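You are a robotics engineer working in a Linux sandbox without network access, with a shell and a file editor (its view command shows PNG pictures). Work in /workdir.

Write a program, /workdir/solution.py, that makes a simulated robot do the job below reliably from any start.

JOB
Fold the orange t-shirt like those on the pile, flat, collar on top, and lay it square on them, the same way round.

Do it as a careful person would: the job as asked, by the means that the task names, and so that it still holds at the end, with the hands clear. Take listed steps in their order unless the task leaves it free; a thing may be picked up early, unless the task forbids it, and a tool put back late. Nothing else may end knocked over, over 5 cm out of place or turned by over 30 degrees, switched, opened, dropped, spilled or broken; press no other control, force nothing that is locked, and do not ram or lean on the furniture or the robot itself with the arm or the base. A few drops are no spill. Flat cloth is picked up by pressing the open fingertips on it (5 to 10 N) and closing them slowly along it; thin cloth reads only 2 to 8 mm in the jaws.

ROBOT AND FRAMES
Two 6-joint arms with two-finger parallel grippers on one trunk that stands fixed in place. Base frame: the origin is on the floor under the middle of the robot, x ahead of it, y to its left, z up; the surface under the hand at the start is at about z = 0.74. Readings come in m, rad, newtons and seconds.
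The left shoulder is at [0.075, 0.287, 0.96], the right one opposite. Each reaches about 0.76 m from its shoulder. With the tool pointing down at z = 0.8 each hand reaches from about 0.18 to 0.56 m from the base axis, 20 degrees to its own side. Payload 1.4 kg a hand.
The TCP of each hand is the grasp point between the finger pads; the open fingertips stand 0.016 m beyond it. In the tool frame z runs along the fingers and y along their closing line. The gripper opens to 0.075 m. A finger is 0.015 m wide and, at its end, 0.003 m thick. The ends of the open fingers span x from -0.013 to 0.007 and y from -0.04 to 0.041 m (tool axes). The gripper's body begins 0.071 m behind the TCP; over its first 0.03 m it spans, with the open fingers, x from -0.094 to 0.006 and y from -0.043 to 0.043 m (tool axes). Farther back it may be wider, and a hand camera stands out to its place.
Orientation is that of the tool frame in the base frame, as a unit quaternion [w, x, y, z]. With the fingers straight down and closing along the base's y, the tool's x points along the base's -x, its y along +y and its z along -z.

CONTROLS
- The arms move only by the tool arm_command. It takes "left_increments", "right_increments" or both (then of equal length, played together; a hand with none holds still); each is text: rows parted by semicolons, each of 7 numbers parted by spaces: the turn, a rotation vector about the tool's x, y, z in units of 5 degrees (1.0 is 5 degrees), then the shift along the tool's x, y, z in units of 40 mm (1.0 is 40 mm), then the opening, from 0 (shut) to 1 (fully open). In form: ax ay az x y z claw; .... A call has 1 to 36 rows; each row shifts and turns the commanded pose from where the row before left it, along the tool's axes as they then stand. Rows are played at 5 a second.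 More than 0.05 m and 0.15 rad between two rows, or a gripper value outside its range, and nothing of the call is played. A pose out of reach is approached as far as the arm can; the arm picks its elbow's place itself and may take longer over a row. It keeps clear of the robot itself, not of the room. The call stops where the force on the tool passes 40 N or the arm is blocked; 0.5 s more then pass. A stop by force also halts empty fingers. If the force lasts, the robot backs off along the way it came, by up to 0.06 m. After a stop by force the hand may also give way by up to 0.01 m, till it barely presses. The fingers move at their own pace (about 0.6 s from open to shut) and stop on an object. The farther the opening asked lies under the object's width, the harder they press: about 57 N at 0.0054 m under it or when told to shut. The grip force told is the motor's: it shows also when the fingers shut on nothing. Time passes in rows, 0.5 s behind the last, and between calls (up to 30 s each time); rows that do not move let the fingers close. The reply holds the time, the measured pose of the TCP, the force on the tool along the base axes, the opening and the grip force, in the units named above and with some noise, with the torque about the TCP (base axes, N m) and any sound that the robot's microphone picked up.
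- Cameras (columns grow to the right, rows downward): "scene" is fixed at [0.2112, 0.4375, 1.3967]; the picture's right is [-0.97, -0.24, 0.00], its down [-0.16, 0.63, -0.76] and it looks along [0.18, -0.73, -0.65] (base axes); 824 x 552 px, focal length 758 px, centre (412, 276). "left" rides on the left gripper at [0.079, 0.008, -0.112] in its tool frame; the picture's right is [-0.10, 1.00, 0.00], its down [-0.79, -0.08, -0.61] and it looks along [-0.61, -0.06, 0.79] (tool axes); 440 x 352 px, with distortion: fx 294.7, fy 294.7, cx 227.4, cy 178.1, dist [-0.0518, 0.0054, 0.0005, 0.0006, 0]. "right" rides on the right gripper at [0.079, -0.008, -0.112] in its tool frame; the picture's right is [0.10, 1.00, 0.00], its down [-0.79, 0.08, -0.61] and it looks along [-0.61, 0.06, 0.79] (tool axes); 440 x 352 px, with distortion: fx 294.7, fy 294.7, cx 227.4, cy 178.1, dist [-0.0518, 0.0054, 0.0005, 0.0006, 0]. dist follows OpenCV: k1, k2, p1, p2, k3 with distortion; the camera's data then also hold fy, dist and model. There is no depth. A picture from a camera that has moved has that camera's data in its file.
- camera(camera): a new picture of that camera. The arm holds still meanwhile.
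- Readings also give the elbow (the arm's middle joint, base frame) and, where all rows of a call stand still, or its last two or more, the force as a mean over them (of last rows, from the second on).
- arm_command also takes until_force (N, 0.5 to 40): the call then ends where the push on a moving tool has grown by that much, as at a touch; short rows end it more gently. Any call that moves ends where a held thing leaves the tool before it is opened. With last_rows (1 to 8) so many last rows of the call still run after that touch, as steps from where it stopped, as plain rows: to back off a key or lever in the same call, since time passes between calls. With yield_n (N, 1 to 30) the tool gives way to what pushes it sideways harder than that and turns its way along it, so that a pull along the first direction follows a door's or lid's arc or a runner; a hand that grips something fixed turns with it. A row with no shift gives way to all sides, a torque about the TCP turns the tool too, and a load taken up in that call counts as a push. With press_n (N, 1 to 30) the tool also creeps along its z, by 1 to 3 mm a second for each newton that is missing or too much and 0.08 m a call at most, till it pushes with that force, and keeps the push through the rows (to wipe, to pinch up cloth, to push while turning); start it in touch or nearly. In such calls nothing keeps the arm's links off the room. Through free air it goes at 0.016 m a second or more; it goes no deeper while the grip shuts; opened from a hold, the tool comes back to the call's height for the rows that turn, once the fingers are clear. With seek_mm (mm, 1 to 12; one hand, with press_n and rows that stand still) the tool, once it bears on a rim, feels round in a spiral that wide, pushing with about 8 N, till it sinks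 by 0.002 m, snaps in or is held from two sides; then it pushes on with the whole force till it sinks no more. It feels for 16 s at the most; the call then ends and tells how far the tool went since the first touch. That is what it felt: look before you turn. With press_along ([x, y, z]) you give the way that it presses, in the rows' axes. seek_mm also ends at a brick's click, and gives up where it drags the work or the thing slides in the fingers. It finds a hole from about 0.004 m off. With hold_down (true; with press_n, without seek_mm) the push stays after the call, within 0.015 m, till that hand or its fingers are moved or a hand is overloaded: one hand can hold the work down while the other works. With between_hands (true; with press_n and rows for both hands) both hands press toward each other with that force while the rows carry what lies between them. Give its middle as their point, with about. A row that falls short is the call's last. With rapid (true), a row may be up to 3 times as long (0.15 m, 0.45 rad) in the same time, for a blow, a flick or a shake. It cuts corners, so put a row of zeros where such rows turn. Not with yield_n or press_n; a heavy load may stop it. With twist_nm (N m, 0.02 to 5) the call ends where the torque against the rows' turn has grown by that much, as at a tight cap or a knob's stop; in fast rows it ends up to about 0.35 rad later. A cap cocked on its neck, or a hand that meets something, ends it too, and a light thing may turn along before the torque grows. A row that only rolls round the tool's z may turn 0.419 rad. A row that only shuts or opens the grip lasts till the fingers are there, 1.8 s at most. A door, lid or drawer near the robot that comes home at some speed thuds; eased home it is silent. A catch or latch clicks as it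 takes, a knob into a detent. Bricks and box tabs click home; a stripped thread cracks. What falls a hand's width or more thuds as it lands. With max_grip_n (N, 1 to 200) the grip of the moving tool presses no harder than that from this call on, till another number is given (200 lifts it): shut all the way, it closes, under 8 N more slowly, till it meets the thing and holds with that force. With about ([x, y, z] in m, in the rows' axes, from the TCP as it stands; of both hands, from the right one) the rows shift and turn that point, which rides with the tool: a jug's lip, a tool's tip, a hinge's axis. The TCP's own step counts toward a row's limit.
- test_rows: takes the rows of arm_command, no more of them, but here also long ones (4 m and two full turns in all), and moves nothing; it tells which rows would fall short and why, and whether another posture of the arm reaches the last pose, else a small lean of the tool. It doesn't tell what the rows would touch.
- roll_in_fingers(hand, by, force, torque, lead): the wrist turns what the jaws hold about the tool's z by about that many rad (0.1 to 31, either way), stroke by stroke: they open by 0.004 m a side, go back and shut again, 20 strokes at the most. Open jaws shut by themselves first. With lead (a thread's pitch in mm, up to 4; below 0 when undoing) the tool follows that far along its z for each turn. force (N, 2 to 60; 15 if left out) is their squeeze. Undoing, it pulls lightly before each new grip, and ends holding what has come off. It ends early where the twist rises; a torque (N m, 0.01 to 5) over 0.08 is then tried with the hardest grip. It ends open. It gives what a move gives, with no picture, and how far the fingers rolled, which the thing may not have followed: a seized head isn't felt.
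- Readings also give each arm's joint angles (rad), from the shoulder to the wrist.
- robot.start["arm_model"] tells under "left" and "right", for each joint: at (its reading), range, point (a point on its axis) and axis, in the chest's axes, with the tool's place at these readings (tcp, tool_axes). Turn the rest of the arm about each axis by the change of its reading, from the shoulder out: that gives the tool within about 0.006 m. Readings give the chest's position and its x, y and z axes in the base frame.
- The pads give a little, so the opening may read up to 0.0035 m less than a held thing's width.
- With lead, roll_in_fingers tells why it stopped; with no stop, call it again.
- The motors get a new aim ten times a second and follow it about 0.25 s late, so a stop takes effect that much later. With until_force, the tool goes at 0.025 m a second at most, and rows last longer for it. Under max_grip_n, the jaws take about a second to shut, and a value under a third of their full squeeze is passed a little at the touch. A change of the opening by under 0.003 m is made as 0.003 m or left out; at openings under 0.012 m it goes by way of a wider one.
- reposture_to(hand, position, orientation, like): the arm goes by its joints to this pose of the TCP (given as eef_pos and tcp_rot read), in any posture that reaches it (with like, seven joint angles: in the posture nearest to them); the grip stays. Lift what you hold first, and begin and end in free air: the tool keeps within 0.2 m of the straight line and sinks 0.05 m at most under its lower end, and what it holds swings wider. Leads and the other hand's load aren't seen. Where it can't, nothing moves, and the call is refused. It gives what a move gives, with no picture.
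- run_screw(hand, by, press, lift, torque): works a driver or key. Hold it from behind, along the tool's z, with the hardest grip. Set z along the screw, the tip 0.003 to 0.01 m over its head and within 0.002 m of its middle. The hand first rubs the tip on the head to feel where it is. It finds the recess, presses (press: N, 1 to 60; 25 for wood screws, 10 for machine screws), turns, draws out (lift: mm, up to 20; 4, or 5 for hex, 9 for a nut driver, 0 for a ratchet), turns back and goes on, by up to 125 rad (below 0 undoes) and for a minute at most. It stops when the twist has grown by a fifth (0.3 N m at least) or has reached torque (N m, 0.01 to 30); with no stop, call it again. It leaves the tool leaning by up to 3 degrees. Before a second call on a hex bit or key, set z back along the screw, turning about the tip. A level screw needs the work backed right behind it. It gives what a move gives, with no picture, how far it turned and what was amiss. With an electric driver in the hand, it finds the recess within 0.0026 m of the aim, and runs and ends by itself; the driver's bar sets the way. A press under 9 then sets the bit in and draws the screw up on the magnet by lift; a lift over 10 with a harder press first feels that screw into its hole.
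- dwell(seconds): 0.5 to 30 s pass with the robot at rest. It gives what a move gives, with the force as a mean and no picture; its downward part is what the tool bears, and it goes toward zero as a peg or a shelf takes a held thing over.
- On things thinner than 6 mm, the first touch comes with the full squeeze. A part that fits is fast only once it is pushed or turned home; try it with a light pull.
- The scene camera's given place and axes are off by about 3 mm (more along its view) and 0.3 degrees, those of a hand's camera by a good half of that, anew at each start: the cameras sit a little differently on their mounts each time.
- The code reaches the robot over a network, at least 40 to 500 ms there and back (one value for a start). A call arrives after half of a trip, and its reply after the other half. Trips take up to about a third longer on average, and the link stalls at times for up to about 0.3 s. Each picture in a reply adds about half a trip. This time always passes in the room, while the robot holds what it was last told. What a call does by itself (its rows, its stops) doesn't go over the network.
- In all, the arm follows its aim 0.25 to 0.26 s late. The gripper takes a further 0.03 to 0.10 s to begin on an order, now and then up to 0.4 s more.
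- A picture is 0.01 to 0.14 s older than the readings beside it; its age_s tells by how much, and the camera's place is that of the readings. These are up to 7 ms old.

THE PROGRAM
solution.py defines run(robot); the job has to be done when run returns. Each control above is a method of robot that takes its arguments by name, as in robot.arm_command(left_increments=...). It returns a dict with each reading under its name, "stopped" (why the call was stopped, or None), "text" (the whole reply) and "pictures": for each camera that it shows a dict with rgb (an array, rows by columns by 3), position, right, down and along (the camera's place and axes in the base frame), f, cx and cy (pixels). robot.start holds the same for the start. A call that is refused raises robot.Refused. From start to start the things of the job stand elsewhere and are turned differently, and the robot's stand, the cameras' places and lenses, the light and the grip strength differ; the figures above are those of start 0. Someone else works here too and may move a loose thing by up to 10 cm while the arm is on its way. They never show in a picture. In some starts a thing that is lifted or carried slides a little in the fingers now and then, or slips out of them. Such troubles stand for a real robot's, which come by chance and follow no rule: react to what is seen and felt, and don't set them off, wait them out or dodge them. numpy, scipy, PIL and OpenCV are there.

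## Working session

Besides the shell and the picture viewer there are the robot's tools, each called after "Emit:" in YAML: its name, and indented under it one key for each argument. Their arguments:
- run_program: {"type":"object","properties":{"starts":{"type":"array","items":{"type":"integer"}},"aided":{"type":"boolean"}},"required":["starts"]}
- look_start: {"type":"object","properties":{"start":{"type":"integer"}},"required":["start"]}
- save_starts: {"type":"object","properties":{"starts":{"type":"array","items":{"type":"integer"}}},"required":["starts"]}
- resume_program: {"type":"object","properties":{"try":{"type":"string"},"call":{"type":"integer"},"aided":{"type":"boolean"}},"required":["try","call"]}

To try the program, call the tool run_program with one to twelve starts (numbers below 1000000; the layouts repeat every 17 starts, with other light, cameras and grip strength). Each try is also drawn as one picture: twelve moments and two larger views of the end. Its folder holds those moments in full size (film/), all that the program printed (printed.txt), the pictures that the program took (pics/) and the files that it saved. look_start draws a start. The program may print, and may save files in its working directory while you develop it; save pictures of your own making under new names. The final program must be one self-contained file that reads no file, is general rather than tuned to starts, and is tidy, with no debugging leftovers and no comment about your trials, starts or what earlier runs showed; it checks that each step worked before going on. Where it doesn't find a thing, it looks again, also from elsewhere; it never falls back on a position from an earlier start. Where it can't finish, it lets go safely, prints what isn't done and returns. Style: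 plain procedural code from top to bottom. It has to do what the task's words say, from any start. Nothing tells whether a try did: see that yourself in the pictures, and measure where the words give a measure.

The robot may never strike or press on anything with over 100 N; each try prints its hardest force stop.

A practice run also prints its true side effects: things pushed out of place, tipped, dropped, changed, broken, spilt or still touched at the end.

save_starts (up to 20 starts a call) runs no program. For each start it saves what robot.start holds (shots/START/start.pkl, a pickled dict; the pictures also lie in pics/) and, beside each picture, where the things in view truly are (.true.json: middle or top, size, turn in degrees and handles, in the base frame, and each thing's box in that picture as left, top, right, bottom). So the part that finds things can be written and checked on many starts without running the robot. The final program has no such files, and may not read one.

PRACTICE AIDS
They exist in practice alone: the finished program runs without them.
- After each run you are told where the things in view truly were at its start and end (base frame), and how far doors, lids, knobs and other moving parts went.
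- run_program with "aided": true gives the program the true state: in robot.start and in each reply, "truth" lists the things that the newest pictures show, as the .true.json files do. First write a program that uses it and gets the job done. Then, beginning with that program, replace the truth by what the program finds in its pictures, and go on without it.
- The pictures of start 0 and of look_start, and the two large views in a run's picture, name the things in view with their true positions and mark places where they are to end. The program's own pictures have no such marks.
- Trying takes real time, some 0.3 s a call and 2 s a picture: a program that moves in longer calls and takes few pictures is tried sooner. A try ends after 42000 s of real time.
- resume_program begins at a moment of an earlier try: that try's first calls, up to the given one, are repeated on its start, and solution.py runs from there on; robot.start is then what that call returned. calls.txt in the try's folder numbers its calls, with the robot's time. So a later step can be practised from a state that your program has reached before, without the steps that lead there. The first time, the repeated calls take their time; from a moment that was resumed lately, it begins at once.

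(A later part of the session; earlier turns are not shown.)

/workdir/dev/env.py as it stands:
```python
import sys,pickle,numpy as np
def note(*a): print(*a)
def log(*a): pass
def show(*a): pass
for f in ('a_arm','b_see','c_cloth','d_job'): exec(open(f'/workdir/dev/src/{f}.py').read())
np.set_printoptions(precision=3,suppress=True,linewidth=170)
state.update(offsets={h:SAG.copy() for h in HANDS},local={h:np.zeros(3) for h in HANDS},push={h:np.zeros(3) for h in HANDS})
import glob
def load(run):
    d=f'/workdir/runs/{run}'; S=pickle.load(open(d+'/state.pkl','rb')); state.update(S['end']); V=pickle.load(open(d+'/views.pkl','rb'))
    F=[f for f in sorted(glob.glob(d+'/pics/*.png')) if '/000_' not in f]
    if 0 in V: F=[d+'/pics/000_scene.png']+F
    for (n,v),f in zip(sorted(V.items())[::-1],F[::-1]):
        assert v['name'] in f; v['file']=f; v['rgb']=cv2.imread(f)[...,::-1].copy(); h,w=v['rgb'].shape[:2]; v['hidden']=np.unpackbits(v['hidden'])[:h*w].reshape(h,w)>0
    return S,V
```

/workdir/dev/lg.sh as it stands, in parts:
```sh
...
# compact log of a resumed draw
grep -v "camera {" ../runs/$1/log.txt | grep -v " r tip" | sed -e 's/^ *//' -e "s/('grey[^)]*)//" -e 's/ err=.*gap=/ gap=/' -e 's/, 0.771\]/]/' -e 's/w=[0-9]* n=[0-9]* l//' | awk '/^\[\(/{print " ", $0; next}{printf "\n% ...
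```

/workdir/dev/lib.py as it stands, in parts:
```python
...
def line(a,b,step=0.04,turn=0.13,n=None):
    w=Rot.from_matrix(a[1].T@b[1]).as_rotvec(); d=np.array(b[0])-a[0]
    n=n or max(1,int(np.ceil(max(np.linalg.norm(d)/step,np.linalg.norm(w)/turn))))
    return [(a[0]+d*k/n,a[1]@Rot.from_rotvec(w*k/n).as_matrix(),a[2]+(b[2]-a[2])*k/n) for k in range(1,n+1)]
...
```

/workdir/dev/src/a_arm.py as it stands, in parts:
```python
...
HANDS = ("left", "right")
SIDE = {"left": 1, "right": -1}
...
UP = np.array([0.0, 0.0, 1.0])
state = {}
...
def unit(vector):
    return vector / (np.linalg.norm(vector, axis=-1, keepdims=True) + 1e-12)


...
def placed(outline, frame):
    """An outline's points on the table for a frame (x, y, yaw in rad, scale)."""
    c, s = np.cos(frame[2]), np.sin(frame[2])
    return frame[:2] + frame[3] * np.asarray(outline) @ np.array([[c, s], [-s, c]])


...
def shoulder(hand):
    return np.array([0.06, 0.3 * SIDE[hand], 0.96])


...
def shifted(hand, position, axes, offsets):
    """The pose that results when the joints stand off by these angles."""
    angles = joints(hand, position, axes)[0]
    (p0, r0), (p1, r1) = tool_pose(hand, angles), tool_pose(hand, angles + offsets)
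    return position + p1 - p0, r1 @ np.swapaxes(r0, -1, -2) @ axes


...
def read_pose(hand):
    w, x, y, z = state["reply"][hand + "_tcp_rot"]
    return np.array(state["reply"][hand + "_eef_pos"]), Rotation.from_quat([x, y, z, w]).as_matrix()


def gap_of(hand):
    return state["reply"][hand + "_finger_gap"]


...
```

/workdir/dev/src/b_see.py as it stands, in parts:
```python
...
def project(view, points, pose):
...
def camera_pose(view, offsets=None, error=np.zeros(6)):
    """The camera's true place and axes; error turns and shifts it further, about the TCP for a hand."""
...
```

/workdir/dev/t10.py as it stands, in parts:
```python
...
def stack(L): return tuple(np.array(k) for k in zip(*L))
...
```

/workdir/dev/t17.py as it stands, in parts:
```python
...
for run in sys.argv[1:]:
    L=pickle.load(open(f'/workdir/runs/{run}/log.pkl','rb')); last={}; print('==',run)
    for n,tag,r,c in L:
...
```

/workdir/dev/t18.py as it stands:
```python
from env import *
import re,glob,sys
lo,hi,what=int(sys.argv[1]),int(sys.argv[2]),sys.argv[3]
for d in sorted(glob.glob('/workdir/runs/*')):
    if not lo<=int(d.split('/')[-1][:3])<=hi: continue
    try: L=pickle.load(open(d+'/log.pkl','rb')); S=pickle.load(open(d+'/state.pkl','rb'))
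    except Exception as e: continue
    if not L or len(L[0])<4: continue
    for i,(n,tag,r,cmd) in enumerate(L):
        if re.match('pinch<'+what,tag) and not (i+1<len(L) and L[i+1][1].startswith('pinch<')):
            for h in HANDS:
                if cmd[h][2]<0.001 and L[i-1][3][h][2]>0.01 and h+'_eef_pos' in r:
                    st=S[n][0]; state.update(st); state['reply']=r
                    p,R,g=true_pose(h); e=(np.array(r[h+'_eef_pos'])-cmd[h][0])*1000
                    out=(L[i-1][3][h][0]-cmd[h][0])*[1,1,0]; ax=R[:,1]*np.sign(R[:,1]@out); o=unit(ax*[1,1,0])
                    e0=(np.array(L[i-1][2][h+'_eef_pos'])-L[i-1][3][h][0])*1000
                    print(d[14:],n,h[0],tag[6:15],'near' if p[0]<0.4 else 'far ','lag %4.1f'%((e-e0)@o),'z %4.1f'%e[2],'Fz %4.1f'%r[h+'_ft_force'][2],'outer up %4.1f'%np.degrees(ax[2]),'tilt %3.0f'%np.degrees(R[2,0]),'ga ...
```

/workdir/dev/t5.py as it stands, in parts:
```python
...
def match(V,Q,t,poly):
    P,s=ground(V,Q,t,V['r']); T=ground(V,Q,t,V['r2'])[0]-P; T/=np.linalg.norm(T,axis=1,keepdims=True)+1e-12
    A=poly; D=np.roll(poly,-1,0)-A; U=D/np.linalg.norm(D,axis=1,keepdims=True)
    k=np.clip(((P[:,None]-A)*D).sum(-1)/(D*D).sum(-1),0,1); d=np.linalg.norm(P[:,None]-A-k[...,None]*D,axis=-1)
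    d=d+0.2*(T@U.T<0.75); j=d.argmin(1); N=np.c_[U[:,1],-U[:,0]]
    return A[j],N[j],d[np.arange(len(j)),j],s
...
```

```bash
cd /workdir/dev && cat > fin.py <<'P'
# fin.py out size runs... : final top views, rectified about the pile, with the true blue (cyan) and grey (white) rectangles
from env import *
import re,glob
out,S=sys.argv[1],int(sys.argv[2]); ims=[]
for d in [k for a in sys.argv[3:] for k in sorted(glob.glob('/workdir/runs/'+a))]:
    run=d.split('/')[-1]; St,V=load(run); state.update(St['end']); T=open(d+'/log.txt').read().split('\n')
    ns=[int(m.group(1)) for l in T for m in [re.match(r"\[(\d+)\] look_at<see_folded",l)] if m]
    if not ns or 'pile' not in state: continue
    v=V[ns[-1]]; f=state['pile']['frame']; h=0.165
    G=placed(np.stack(np.meshgrid(np.linspace(h,-h,S),np.linspace(h,-h,S),indexing='ij'),-1),f)
    pix=project(v,np.concatenate([G,np.full((S,S,1),0.79)],-1),camera_pose(v)).astype('f4'); im=cv2.remap(v['rgb'],pix[...,0],pix[...,1],cv2.INTER_CUBIC)
    im=np.clip(im*(235.0/np.percentile(im,98)),0,255).astype('u1')
    r=np.array([[.122,.1075],[.122,-.1075],[-.122,-.1075],[-.122,.1075]])
    cv2.polylines(im,[np.round((h-r[:,::-1])/2/h*S).astype('i4')],True,(0,255,255),1)
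    cv2.putText(im,run,(4,14),0,0.5,(255,255,0),1,cv2.LINE_AA); ims.append(im[...,::-1])
cols=4 if len(ims)>6 else 3
rows=[np.hstack(ims[i:i+cols]) for i in range(0,len(ims),cols)]; W=max(r.shape[1] for r in rows)
cv2.imwrite(out,np.vstack([np.pad(r,((0,0),(0,W-r.shape[1]),(0,0))) for r in rows]))
P
python3 fin.py /tmp/a.png 400 '046*'; python3 t18.py 46 46 'fold' | awk '$8>14 || $NF<0.001' | cut -c1-110;  python3 t18.py 46 46 'draw'
```

```text
046_start34 22 r fold_side near lag 10.0 z  8.0 Fz 11.1 outer up -2.5 tilt   7 gap 0.0020
046_start34 27 l fold_side far  lag  4.7 z  8.7 Fz 12.1 outer up  0.4 tilt  -9 gap 0.0017
046_start34 45 l fold_side near lag 11.2 z 10.5 Fz 13.8 outer up -1.2 tilt   4 gap 0.0026
046_start34 49 r fold_side far  lag  5.8 z  9.3 Fz 11.5 outer up  0.0 tilt  -6 gap 0.0020
046_start34 66 l fold_in_h far  lag 10.9 z 12.6 Fz  8.9 outer up  1.8 tilt -36 gap 0.0000
046_start34 66 r fold_in_h far  lag  7.3 z  6.9 Fz  2.9 outer up  1.8 tilt -36 gap 0.0036
046_start34 85 l fold_in_h far  lag 10.3 z 10.7 Fz  5.6 outer up  4.0 tilt -39 gap 0.0000
046_start34 85 r fold_in_h far  lag  7.0 z  8.0 Fz  3.2 outer up  3.8 tilt -37 gap 0.0023
046_start34 116 l fold_in_h far  lag  9.8 z 11.3 Fz  4.3 outer up  2.4 tilt -44 gap 0.0000
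046_start34 116 r fold_in_h far  lag  3.3 z  8.7 Fz  1.1 outer up  1.3 tilt -38 gap 0.0023
046_start34 164 l fold_in_h far  lag  8.0 z 14.8 Fz  3.3 outer up  5.4 tilt -43 gap 0.0017
046_start34 164 r fold_in_h far  lag 10.8 z 10.1 Fz  5.3 outer up  3.8 tilt -36 gap 0.0023
046_start36 22 r fold_side near lag  7.4 z  7.2 Fz 10.6 outer up -2.7 tilt  11 gap 0.0026
046_start36 27 l fold_side far  lag  5.1 z 10.0 Fz 12.9 outer up -0.1 tilt  -3 gap 0.0023
046_start36 45 l fold_side near lag  9.1 z 10.0 Fz  8.2 outer up -2.0 tilt  10 gap 0.0021
046_start36 50 r fold_side far  lag  6.1 z  7.4 Fz 11.8 outer up  0.1 tilt  -2 gap 0.0020
046_start36 67 l fold_in_h far  lag  8.6 z  8.9 Fz  6.6 outer up  1.7 tilt -32 gap 0.0029
046_start36 67 r fold_in_h far  lag 10.1 z 12.8 Fz  9.8 outer up  1.6 tilt -32 gap 0.0022
046_start37 22 r fold_side near lag  9.3 z  7.3 Fz 13.0 outer up -2.0 tilt   1 gap 0.0019
046_start37 27 l fold_side far  lag  4.1 z  9.2 Fz  8.2 outer up -0.5 tilt -27 gap 0.0016
046_start37 45 l fold_side near lag 16.1 z 11.6 Fz  9.6 outer up -0.7 tilt  18 gap 0.0027
046_start37 50 r fold_side far  lag  3.8 z 10.0 Fz 13.9 outer up  0.3 tilt -19 gap 0.0016
046_start37 78 l fold_in_h far  lag 11.1 z 12.2 Fz  5.5 outer up  2.1 tilt -41 gap 0.0018
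046_start37 78 r fold_in_h far  lag 11.7 z 12.0 Fz  4.7 outer up  2.1 tilt -42 gap 0.0034
046_start40 22 r fold_side near lag  9.8 z  7.8 Fz 11.9 outer up -2.4 tilt   7 gap 0.0026
046_start40 27 l fold_side far  lag  4.1 z 10.8 Fz 11.0 outer up -0.1 tilt -20 gap 0.0015
046_start40 45 l fold_side near lag 10.5 z 10.6 Fz 10.8 outer up -1.4 tilt  10 gap 0.0031
046_start40 50 r fold_side far  lag  3.9 z 10.4 Fz 14.8 outer up  0.2 tilt -12 gap 0.0015
046_start40 67 l fold_in_h far  lag  9.7 z 15.2 Fz  7.4 outer up  2.4 tilt -40 gap 0.0031
046_start40 67 r fold_in_h far  lag 10.6 z 12.4 Fz  5.7 outer up  2.5 tilt -40 gap 0.0014
046_start41 22 r fold_side near lag  6.0 z  8.0 Fz  9.2 outer up -3.0 tilt   9 gap 0.0021
046_start41 27 l fold_side far  lag  5.9 z  9.9 Fz 13.0 outer up  0.2 tilt  -1 gap 0.0027
046_start41 43 l fold_side near lag 12.7 z 11.0 Fz 10.5 outer up -1.7 tilt  17 gap 0.0023
046_start41 48 r fold_side far  lag  3.7 z  8.5 Fz 15.2 outer up -0.4 tilt  -9 gap 0.0021
046_start41 64 l fold_in_h far  lag  6.5 z 11.5 Fz  7.2 outer up  0.8 tilt -31 gap 0.0040
046_start41 64 r fold_in_h far  lag  9.3 z 10.1 Fz  5.4 outer up  2.2 tilt -38 gap 0.0021
046_start42 23 r fold_side near lag  9.7 z 11.0 Fz 13.1 outer up -1.8 tilt  10 gap 0.0023
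046_start42 28 l fold_side far  lag  6.3 z  8.5 Fz 15.3 outer up  0.4 tilt -11 gap 0.0017
046_start42 44 l fold_side near lag 12.3 z 10.3 Fz 10.5 outer up -2.7 tilt  15 gap 0.0025
046_start42 49 r fold_side far  lag  5.9 z 10.8 Fz 11.0 outer up -0.4 tilt   1 gap 0.0021
046_start42 66 l fold_in_h far  lag  8.5 z 11.8 Fz  7.8 outer up  1.7 tilt -38 gap 0.0000
046_start42 66 r fold_in_h far  lag 11.0 z  9.3 Fz  8.4 outer up  1.9 tilt -29 gap 0.0027
046_start42 85 l fold_in_h far  lag  8.1 z  9.1 Fz  6.9 outer up  3.7 tilt -40 gap 0.0000
046_start42 85 r fold_in_h far  lag  6.9 z  8.3 Fz  3.5 outer up  3.8 tilt -30 gap 0.0017
046_start42 104 l fold_in_h far  lag 19.7 z 10.8 Fz  7.2 outer up  1.8 tilt -44 gap 0.0000
046_start42 104 r fold_in_h far  lag  9.7 z 10.6 Fz  7.9 outer up -0.4 tilt -33 gap 0.0015
046_start42 123 l fold_in_h far  lag  8.6 z 10.4 Fz  3.5 outer up  1.9 tilt -44 gap 0.0000
046_start42 123 r fold_in_h far  lag  8.4 z  8.8 Fz  5.6 outer up  1.8 tilt -34 gap 0.0019
046_start42 142 l fold_in_h far  lag  4.7 z  7.7 Fz 10.4 outer up  1.9 tilt -45 gap 0.0000
046_start42 142 r fold_in_h far  lag  7.5 z  9.0 Fz  5.5 outer up  3.8 tilt -34 gap 0.0021
046_start42 173 l fold_in_h far  lag  8.8 z 11.0 Fz  3.2 outer up  2.5 tilt -47 gap 0.0000
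046_start42 173 r fold_in_h far  lag  7.8 z  8.8 Fz  4.0 outer up  1.5 tilt -36 gap 0.0019
046_start43 22 r fold_side near lag 13.0 z 11.3 Fz 14.2 outer up -2.0 tilt   3 gap 0.0025
046_start43 27 l fold_side far  lag  5.2 z  9.1 Fz 13.9 outer up -0.1 tilt  -8 gap 0.0022
046_start43 45 l fold_side near lag 10.0 z 11.3 Fz 11.6 outer up -2.1 tilt   9 gap 0.0021
046_start43 49 r fold_side far  lag  7.2 z  7.9 Fz 11.2 outer up  0.3 tilt  -1 gap 0.0021
046_start43 65 l fold_in_h far  lag  7.3 z 10.7 Fz  6.4 outer up  1.3 tilt -35 gap 0.0019
046_start43 65 r fold_in_h far  lag 10.7 z 12.5 Fz  8.2 outer up  1.9 tilt -32 gap 0.0028
046_start44 22 r fold_side near lag  8.1 z  5.6 Fz 10.1 outer up -2.5 tilt   1 gap 0.0022
046_start44 27 l fold_side far  lag  2.0 z  8.7 Fz  3.9 outer up -0.2 tilt -31 gap 0.0014
046_start44 45 l fold_side near lag 10.5 z  9.8 Fz 10.4 outer up -1.3 tilt  13 gap 0.0028
046_start44 50 r fold_side far  lag  6.3 z  7.4 Fz  9.1 outer up  0.4 tilt -17 gap 0.0000
046_start44 68 l fold_side near lag 14.7 z 11.4 Fz 14.0 outer up -0.2 tilt   5 gap 0.0028
046_start44 73 r fold_side far  lag  6.0 z  9.2 Fz 12.4 outer up  2.6 tilt -14 gap 0.0016
046_start44 114 l fold_in_h far  lag  9.0 z 12.9 Fz  4.4 outer up  2.1 tilt -41 gap 0.0016
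046_start44 114 r fold_in_h far  lag  6.3 z  7.1 Fz  3.1 outer up  1.8 tilt -41 gap 0.0028
046_start45 22 r fold_side near lag  7.7 z  8.2 Fz 11.4 outer up -2.8 tilt   5 gap 0.0022
046_start45 27 l fold_side far  lag  3.8 z  8.1 Fz  8.4 outer up -0.0 tilt -21 gap 0.0026
046_start45 45 l fold_side near lag 14.8 z 11.4 Fz 13.6 outer up -1.8 tilt  10 gap 0.0033
046_start45 51 r fold_side far  lag  5.1 z  9.5 Fz 15.9 outer up -0.2 tilt -10 gap 0.0022
046_start45 68 l fold_in_h far  lag  9.9 z 10.1 Fz  4.3 outer up  2.2 tilt -40 gap 0.0041
046_start45 68 r fold_in_h far  lag  8.6 z 10.8 Fz  5.7 outer up  2.1 tilt -37 gap 0.0015
046_start46 22 r fold_side near lag 14.9 z  9.4 Fz 13.5 outer up -2.2 tilt   5 gap 0.0028
046_start46 27 l fold_side far  lag  6.5 z 10.4 Fz 15.7 outer up  0.1 tilt -10 gap 0.0015
046_start46 45 l fold_side near lag  9.5 z  7.6 Fz  5.7 outer up -1.7 tilt   6 gap 0.0025
046_start46 50 r fold_side far  lag  5.8 z 10.6 Fz 15.5 outer up -0.2 tilt  -6 gap 0.0027
046_start46 67 l fold_in_h far  lag  7.2 z  9.4 Fz  4.4 outer up  1.4 tilt -39 gap 0.0029
046_start46 67 r fold_in_h far  lag  9.7 z 12.7 Fz  7.9 outer up  2.1 tilt -36 gap 0.0025
046_start47 22 r fold_side near lag  7.8 z  6.3 Fz  9.5 outer up -2.3 tilt   1 gap 0.0030
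046_start47 27 l fold_side far  lag  2.9 z 10.8 Fz  2.6 outer up -0.1 tilt -41 gap 0.0016
046_start47 45 l fold_side near lag  5.4 z  8.2 Fz  7.8 outer up -2.3 tilt  17 gap 0.0023
046_start47 51 r fold_side far  lag  5.4 z 11.2 Fz 16.3 outer up -0.0 tilt -20 gap 0.0009
046_start47 92 l fold_in_h far  lag 10.0 z 10.9 Fz  4.4 outer up  2.0 tilt -41 gap 0.0018
046_start47 92 r fold_in_h far  lag  8.1 z 10.8 Fz  5.3 outer up  2.1 tilt -43 gap 0.0035
046_start49 22 r fold_side near lag  8.7 z  9.0 Fz  8.9 outer up -1.5 tilt   8 gap 0.0019
046_start49 27 l fold_side far  lag  4.8 z  9.3 Fz 14.3 outer up -0.0 tilt -14 gap 0.0019
046_start49 43 l fold_side near lag  7.9 z  8.6 Fz 10.0 outer up -2.0 tilt   5 gap 0.0025
046_start49 48 r fold_side far  lag  4.1 z  9.1 Fz 12.6 outer up  0.0 tilt -11 gap 0.0019
046_start49 64 l fold_in_h far  lag  7.6 z 11.4 Fz  4.5 outer up  1.6 tilt -41 gap 0.0032
046_start49 64 r fold_in_h far  lag  6.2 z 11.0 Fz  4.5 outer up  1.4 tilt -40 gap 0.0028
046_start34 189 l draw_on_p far  lag  5.0 z  7.6 Fz 19.2 outer up  1.9 tilt  -0 gap 0.0073
046_start36 92 l draw_on_p far  lag  3.5 z 11.8 Fz 17.8 outer up  1.3 tilt   2 gap 0.0070
046_start37 103 l draw_on_p far  lag  4.5 z 15.0 Fz 22.8 outer up  0.9 tilt   1 gap 0.0075
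046_start40 92 l draw_on_p far  lag  4.1 z 12.4 Fz 20.1 outer up  1.3 tilt   1 gap 0.0066
046_start41 96 l draw_on_p far  lag  4.7 z  8.6 Fz 18.4 outer up  1.3 tilt   1 gap 0.0069
046_start43 90 l draw_on_p far  lag  0.4 z 17.4 Fz 20.9 outer up -0.1 tilt  -4 gap 0.0079
046_start44 146 l draw_on_p far  lag  4.0 z 14.9 Fz 16.7 outer up  1.2 tilt   1 gap 0.0060
046_start44 161 l draw_on_p far  lag  6.5 z 14.7 Fz 16.1 outer up  3.4 tilt   1 gap 0.0064
046_start45 93 l draw_on_p far  lag  3.6 z 13.2 Fz 20.5 outer up  0.7 tilt   2 gap 0.0078
046_start46 92 l draw_on_p far  lag  7.7 z  9.0 Fz 16.2 outer up  1.7 tilt   2 gap 0.0078
046_start47 117 l draw_on_p near lag  4.2 z 10.0 Fz 19.3 outer up  0.8 tilt   1 gap 0.0071
046_start49 89 l draw_on_p far  lag -0.5 z 19.3 Fz 23.3 outer up -0.8 tilt  -7 gap 0.0082
```

View /tmp/a.png

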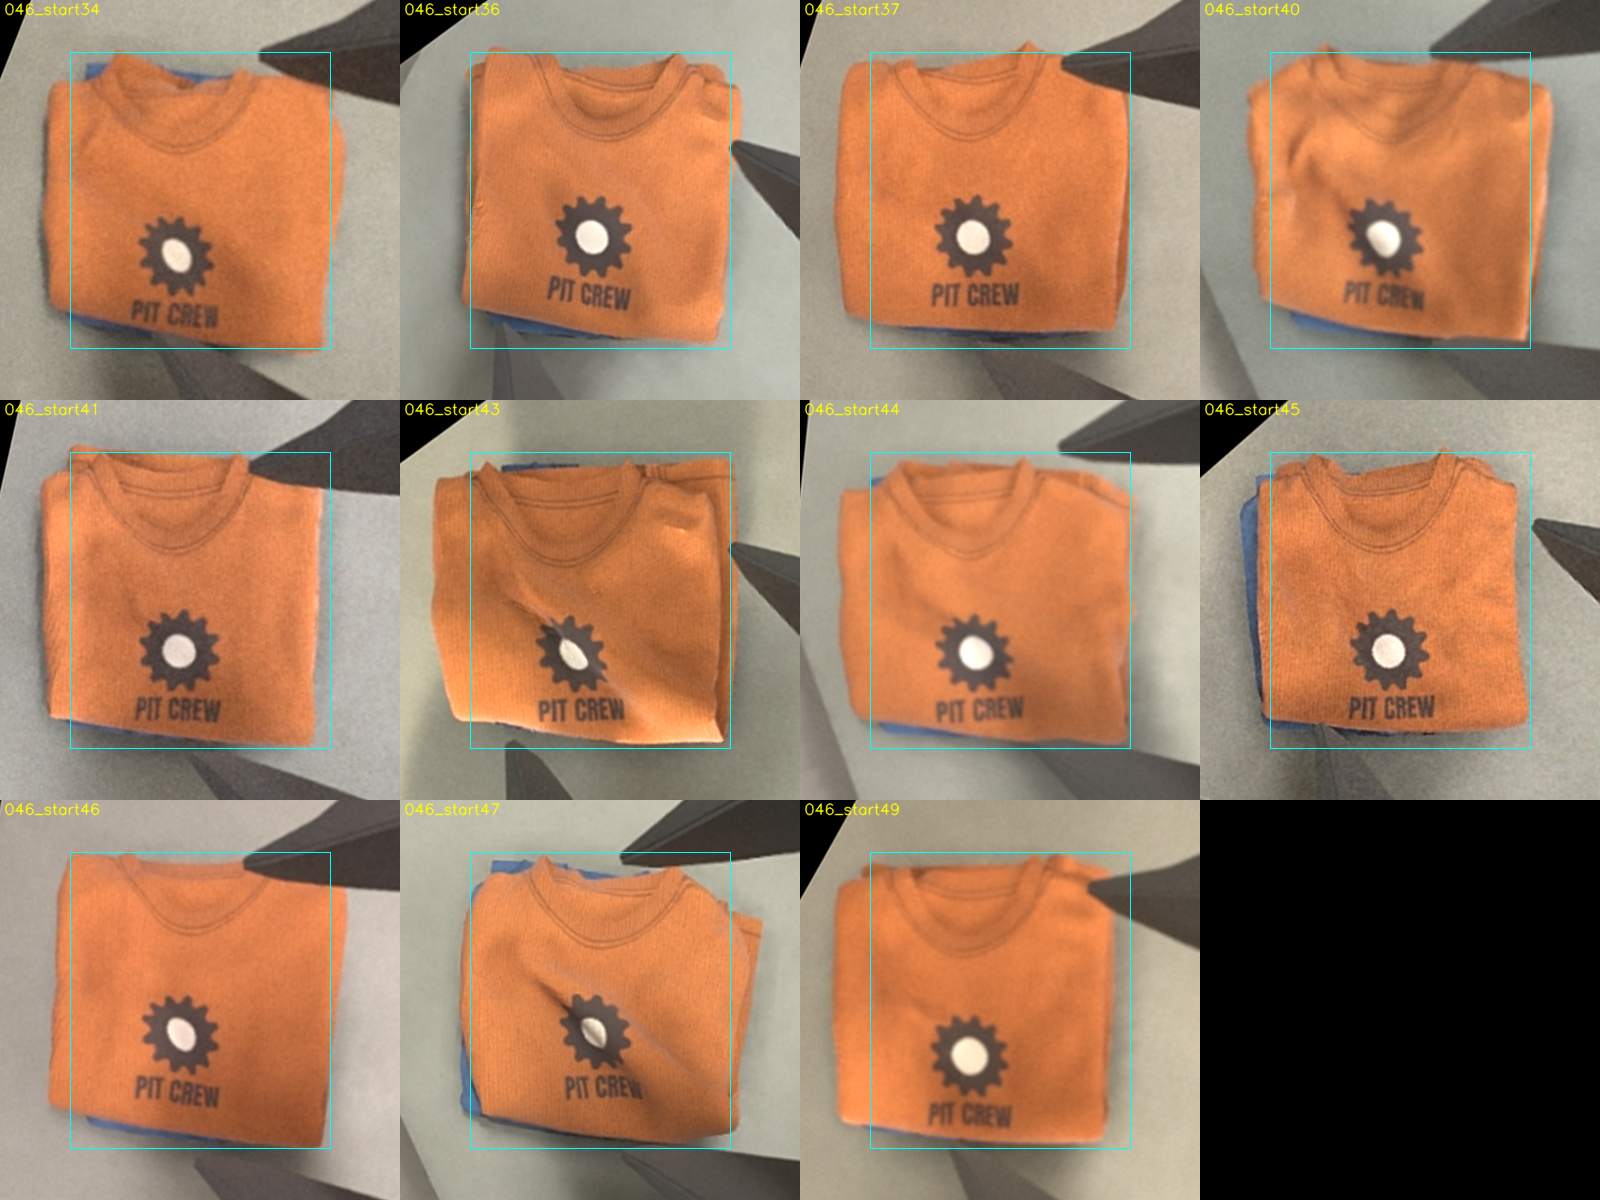

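```bash
cd /workdir/dev && cat > t23.py <<'P'
# settle views before shoulder pinches with the planned finger line drawn
from env import *
import re
out=sys.argv[1]; ims=[]
for a in sys.argv[2:]:
    run,h,*ks=a.split(':'); St,V=load(run); L=pickle.load(open(f'/workdir/runs/{run}/log.pkl','rb'))
    hand={'l':'left','r':'right'}[h]
    ns=[n for n,tag,r,c in L if tag.startswith('settle<fold_in') and V[n]['name']==hand]
    for k in map(int,ks):
        n=ns[k]; v=V[n]; state.update(St[n][0]); 
        P=[(m,r) for m,tag,r,c in L if m>n and tag.startswith('pinch<')]; m0=P[0][0]; P=[p for i,p in enumerate(P) if p[0]==m0+i]
        c=None; pts=[]
        for m,r in P[-2:]:
            state['reply']=r; p,R=shifted(hand,*read_pose(hand),state['offsets'][hand]); g=gap_of(hand)
            pts.append([p+R@np.array([x,s*g/2,0.016]) for s in(-1,1) for x in(-0.013,0.007)])
        pts=np.array(pts); c=pts[1].mean(0)[:2]; S=380; hh=0.075
        G=c+np.stack(np.meshgrid(np.linspace(hh,-hh,S),np.linspace(hh,-hh,S),indexing='ij'),-1)
        pix=project(v,np.concatenate([G,np.full((S,S,1),0.745)],-1),camera_pose(v)).astype('f4'); im=cv2.remap(v['rgb'],pix[...,0],pix[...,1],cv2.INTER_CUBIC)
        im=np.clip(im*(235.0/np.percentile(im,98)),0,255).astype('u1')
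        for q,col in zip(pts,((0,255,255),(0,255,0))):
            u=np.round((hh-(q[:,:2]-c))[:,::-1]/2/hh*S).astype(int); cv2.line(im,u[0],u[1],col,2); cv2.line(im,u[2],u[3],col,2)
        cv2.putText(im,f"{run[4:]} {n} gap {g}",(4,14),0,0.5,(255,255,0),1,cv2.LINE_AA); ims.append(im[...,::-1])
cols=5; rows=[np.hstack(ims[i:i+cols]) for i in range(0,len(ims),cols)]; W=max(r.shape[1] for r in rows)
cv2.imwrite(out,np.vstack([np.pad(r,((0,0),(0,W-r.shape[1]),(0,0))) for r in rows]))
P
python3 t23.py /tmp/a.png 046_start34:l:0:1 046_start42:l:0:1:2 046_start36:l:0 046_start41:l:0 046_start43:l:0 046_start45:l:0 046_start40:r:0; for s in 34 42; do grep -E "^\[6[0-6]\]|touch" ../runs/046_start$s/log.txt | grep -v " r tip" | tail -12 | grep -A3 -B1 "^\[6[56]" | cut -c1-150 | head -8; done
```

```text
   touch left -2.6 0.009
[66] pinch<fold_in_half<attempt t=121.1 w=710 n=9 l tip=[0.651 0.085 0.743] err=[16. -2. 13.] F=[1. 1. 9.] gap=0.0 gf=6
   touch left -0.3 0.004
   touch right 8.0 0.004
   touch left -1.6 0.009
```

View /tmp/a.png

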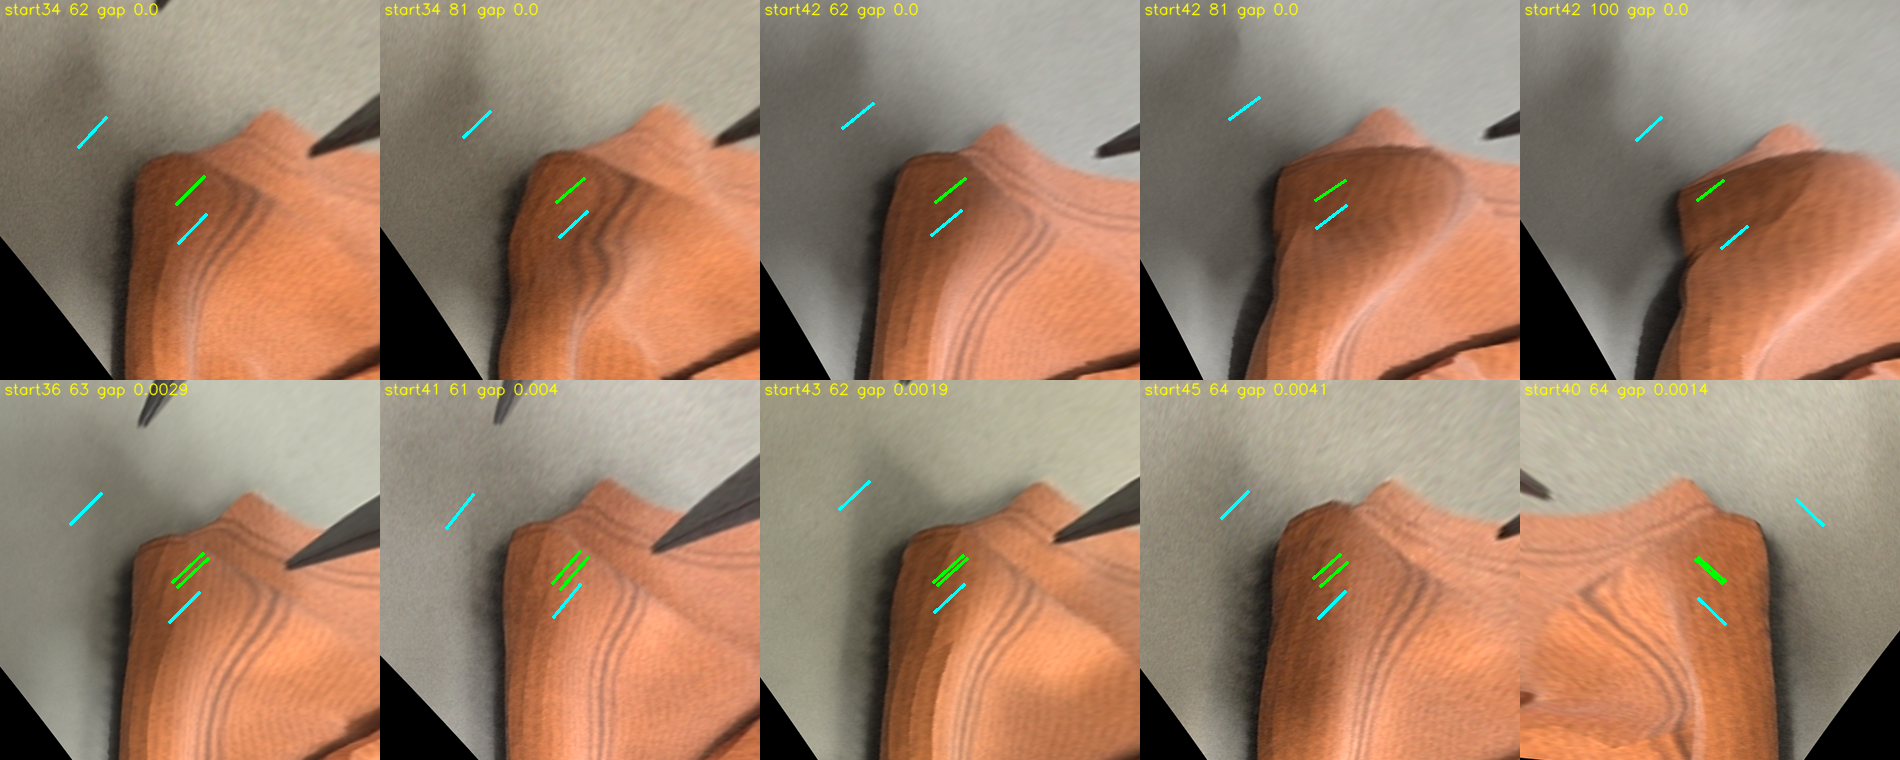

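```bash
cd /workdir/dev && cat > t24.py <<'P'
from env import *
import re,glob,sys
rows=[]
for d in [k for a in sys.argv[1:] for k in sorted(glob.glob('/workdir/runs/'+a))]:
    try: L=pickle.load(open(d+'/log.pkl','rb')); S=pickle.load(open(d+'/state.pkl','rb'))
    except Exception as e: continue
    for i,(n,tag,r,cmd) in enumerate(L):
        if tag.startswith('pinch<') and not (i+1<len(L) and L[i+1][1].startswith('pinch<')):
            j=i
            while L[j][1].startswith('pinch<') or 'left_eef_pos' not in L[j][2]: j-=1
            for h in HANDS:
                if cmd[h][2]<0.001 and L[i-1][3][h][2]>0.01:
                    def tipe(k):
                        rr,c=L[k][2],L[k][3][h]; w,x,y,z=rr[h+'_tcp_rot']; R=Rotation.from_quat([x,y,z,w]).as_matrix()
                        return (np.array(rr[h+'_eef_pos'])+R[:,2]*0.016-c[0]-c[1][:,2]*0.016)*1000
                    e0,e1,e2=tipe(j),tipe(i-1),tipe(i); c=cmd[h]; rad=unit((c[0]-shoulder(h))*[1,1,0]); tan=np.cross(UP,rad)
                    z=c[1][:,2]; out=unit((L[i-1][3][h][0]-c[0])*[1,1,0]); ax=unit(c[1][:,1]*[1,1,0]); out=ax*np.sign(ax@out)
                    rows.append((tag[6:13]+('n' if c[0][0]<0.35 else 'f'),np.linalg.norm((c[0]-shoulder(h))[:2]),z@rad,z@tan,out@rad,out@tan,(e2-e0)[2],(e2-e0)@rad,(e2-e0)@tan,(e1-e0)[2],(e1-e0)@rad,(e1-e0)@tan,SIDE[h]))
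K=np.array([r[0] for r in rows]); X=np.array([r[1:] for r in rows]); np.set_printoptions(precision=2,suppress=True,linewidth=150)
print('kind side n | r zr zt outr outt | z rad tan | touch z rad tan')
for k in sorted(set(K)):
    for s in(1,-1):
        m=(K==k)&(X[:,-1]==s)
        if m.any(): print(k,s,m.sum(),X[m].mean(0)[:-1],'sd',X[m].std(0)[5:8])
r,zr,zt,orad,otan,z,rad,tan=X.T[:8]
for name,y,A in(('rad',rad,np.c_[z,z*zr,orad]),('tan',tan,np.c_[z*zt,otan])):
    w=np.linalg.lstsq(A,y,rcond=None)[0]; print(name,w,np.std(y-A@w))
P
python3 t24.py '042*' '046*'
```

```text
kind side n | r zr zt outr outt | z rad tan | touch z rad tan
draw_onf 1 16 [ 0.43  0.02  0.   -0.24  0.94  8.71 -5.4   2.7   6.92 -4.48 -1.64] sd [2.57 2.41 2.61]
fold_inf 1 25 [ 0.62  0.6  -0.28  0.45  0.89 11.14 15.52  2.54  6.76  3.79 -2.51] sd [1.17 2.48 3.04]
fold_inf -1 25 [ 0.61  0.53  0.24  0.39 -0.92  9.69 16.14 -2.18  7.08  4.79  2.62] sd [1.98 1.9  1.39]
fold_sif 1 17 [ 0.53  0.26  0.02 -0.13  0.99  6.65  0.78  4.88  5.63 -2.31 -0.47] sd [0.57 7.05 1.03]
fold_sif -1 18 [ 0.5   0.18  0.01 -0.07 -1.    6.59 -3.38 -4.75  6.09 -6.49  0.96] sd [0.67 4.83 1.14]
fold_sin 1 18 [ 0.49 -0.03 -0.14  0.99  0.01  8.21  6.34 -3.49  6.56 -5.53 -1.72] sd [0.95 2.32 1.45]
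fold_sin -1 22 [ 0.45 -0.09  0.11  0.95  0.2   8.57  7.54  4.2   6.52 -1.35  0.49] sd [0.8  2.05 1.49]
rad [-0.33  2.29 11.32] 4.082178825523625
tan [0.74 4.7 ] 2.4734496773975305
```

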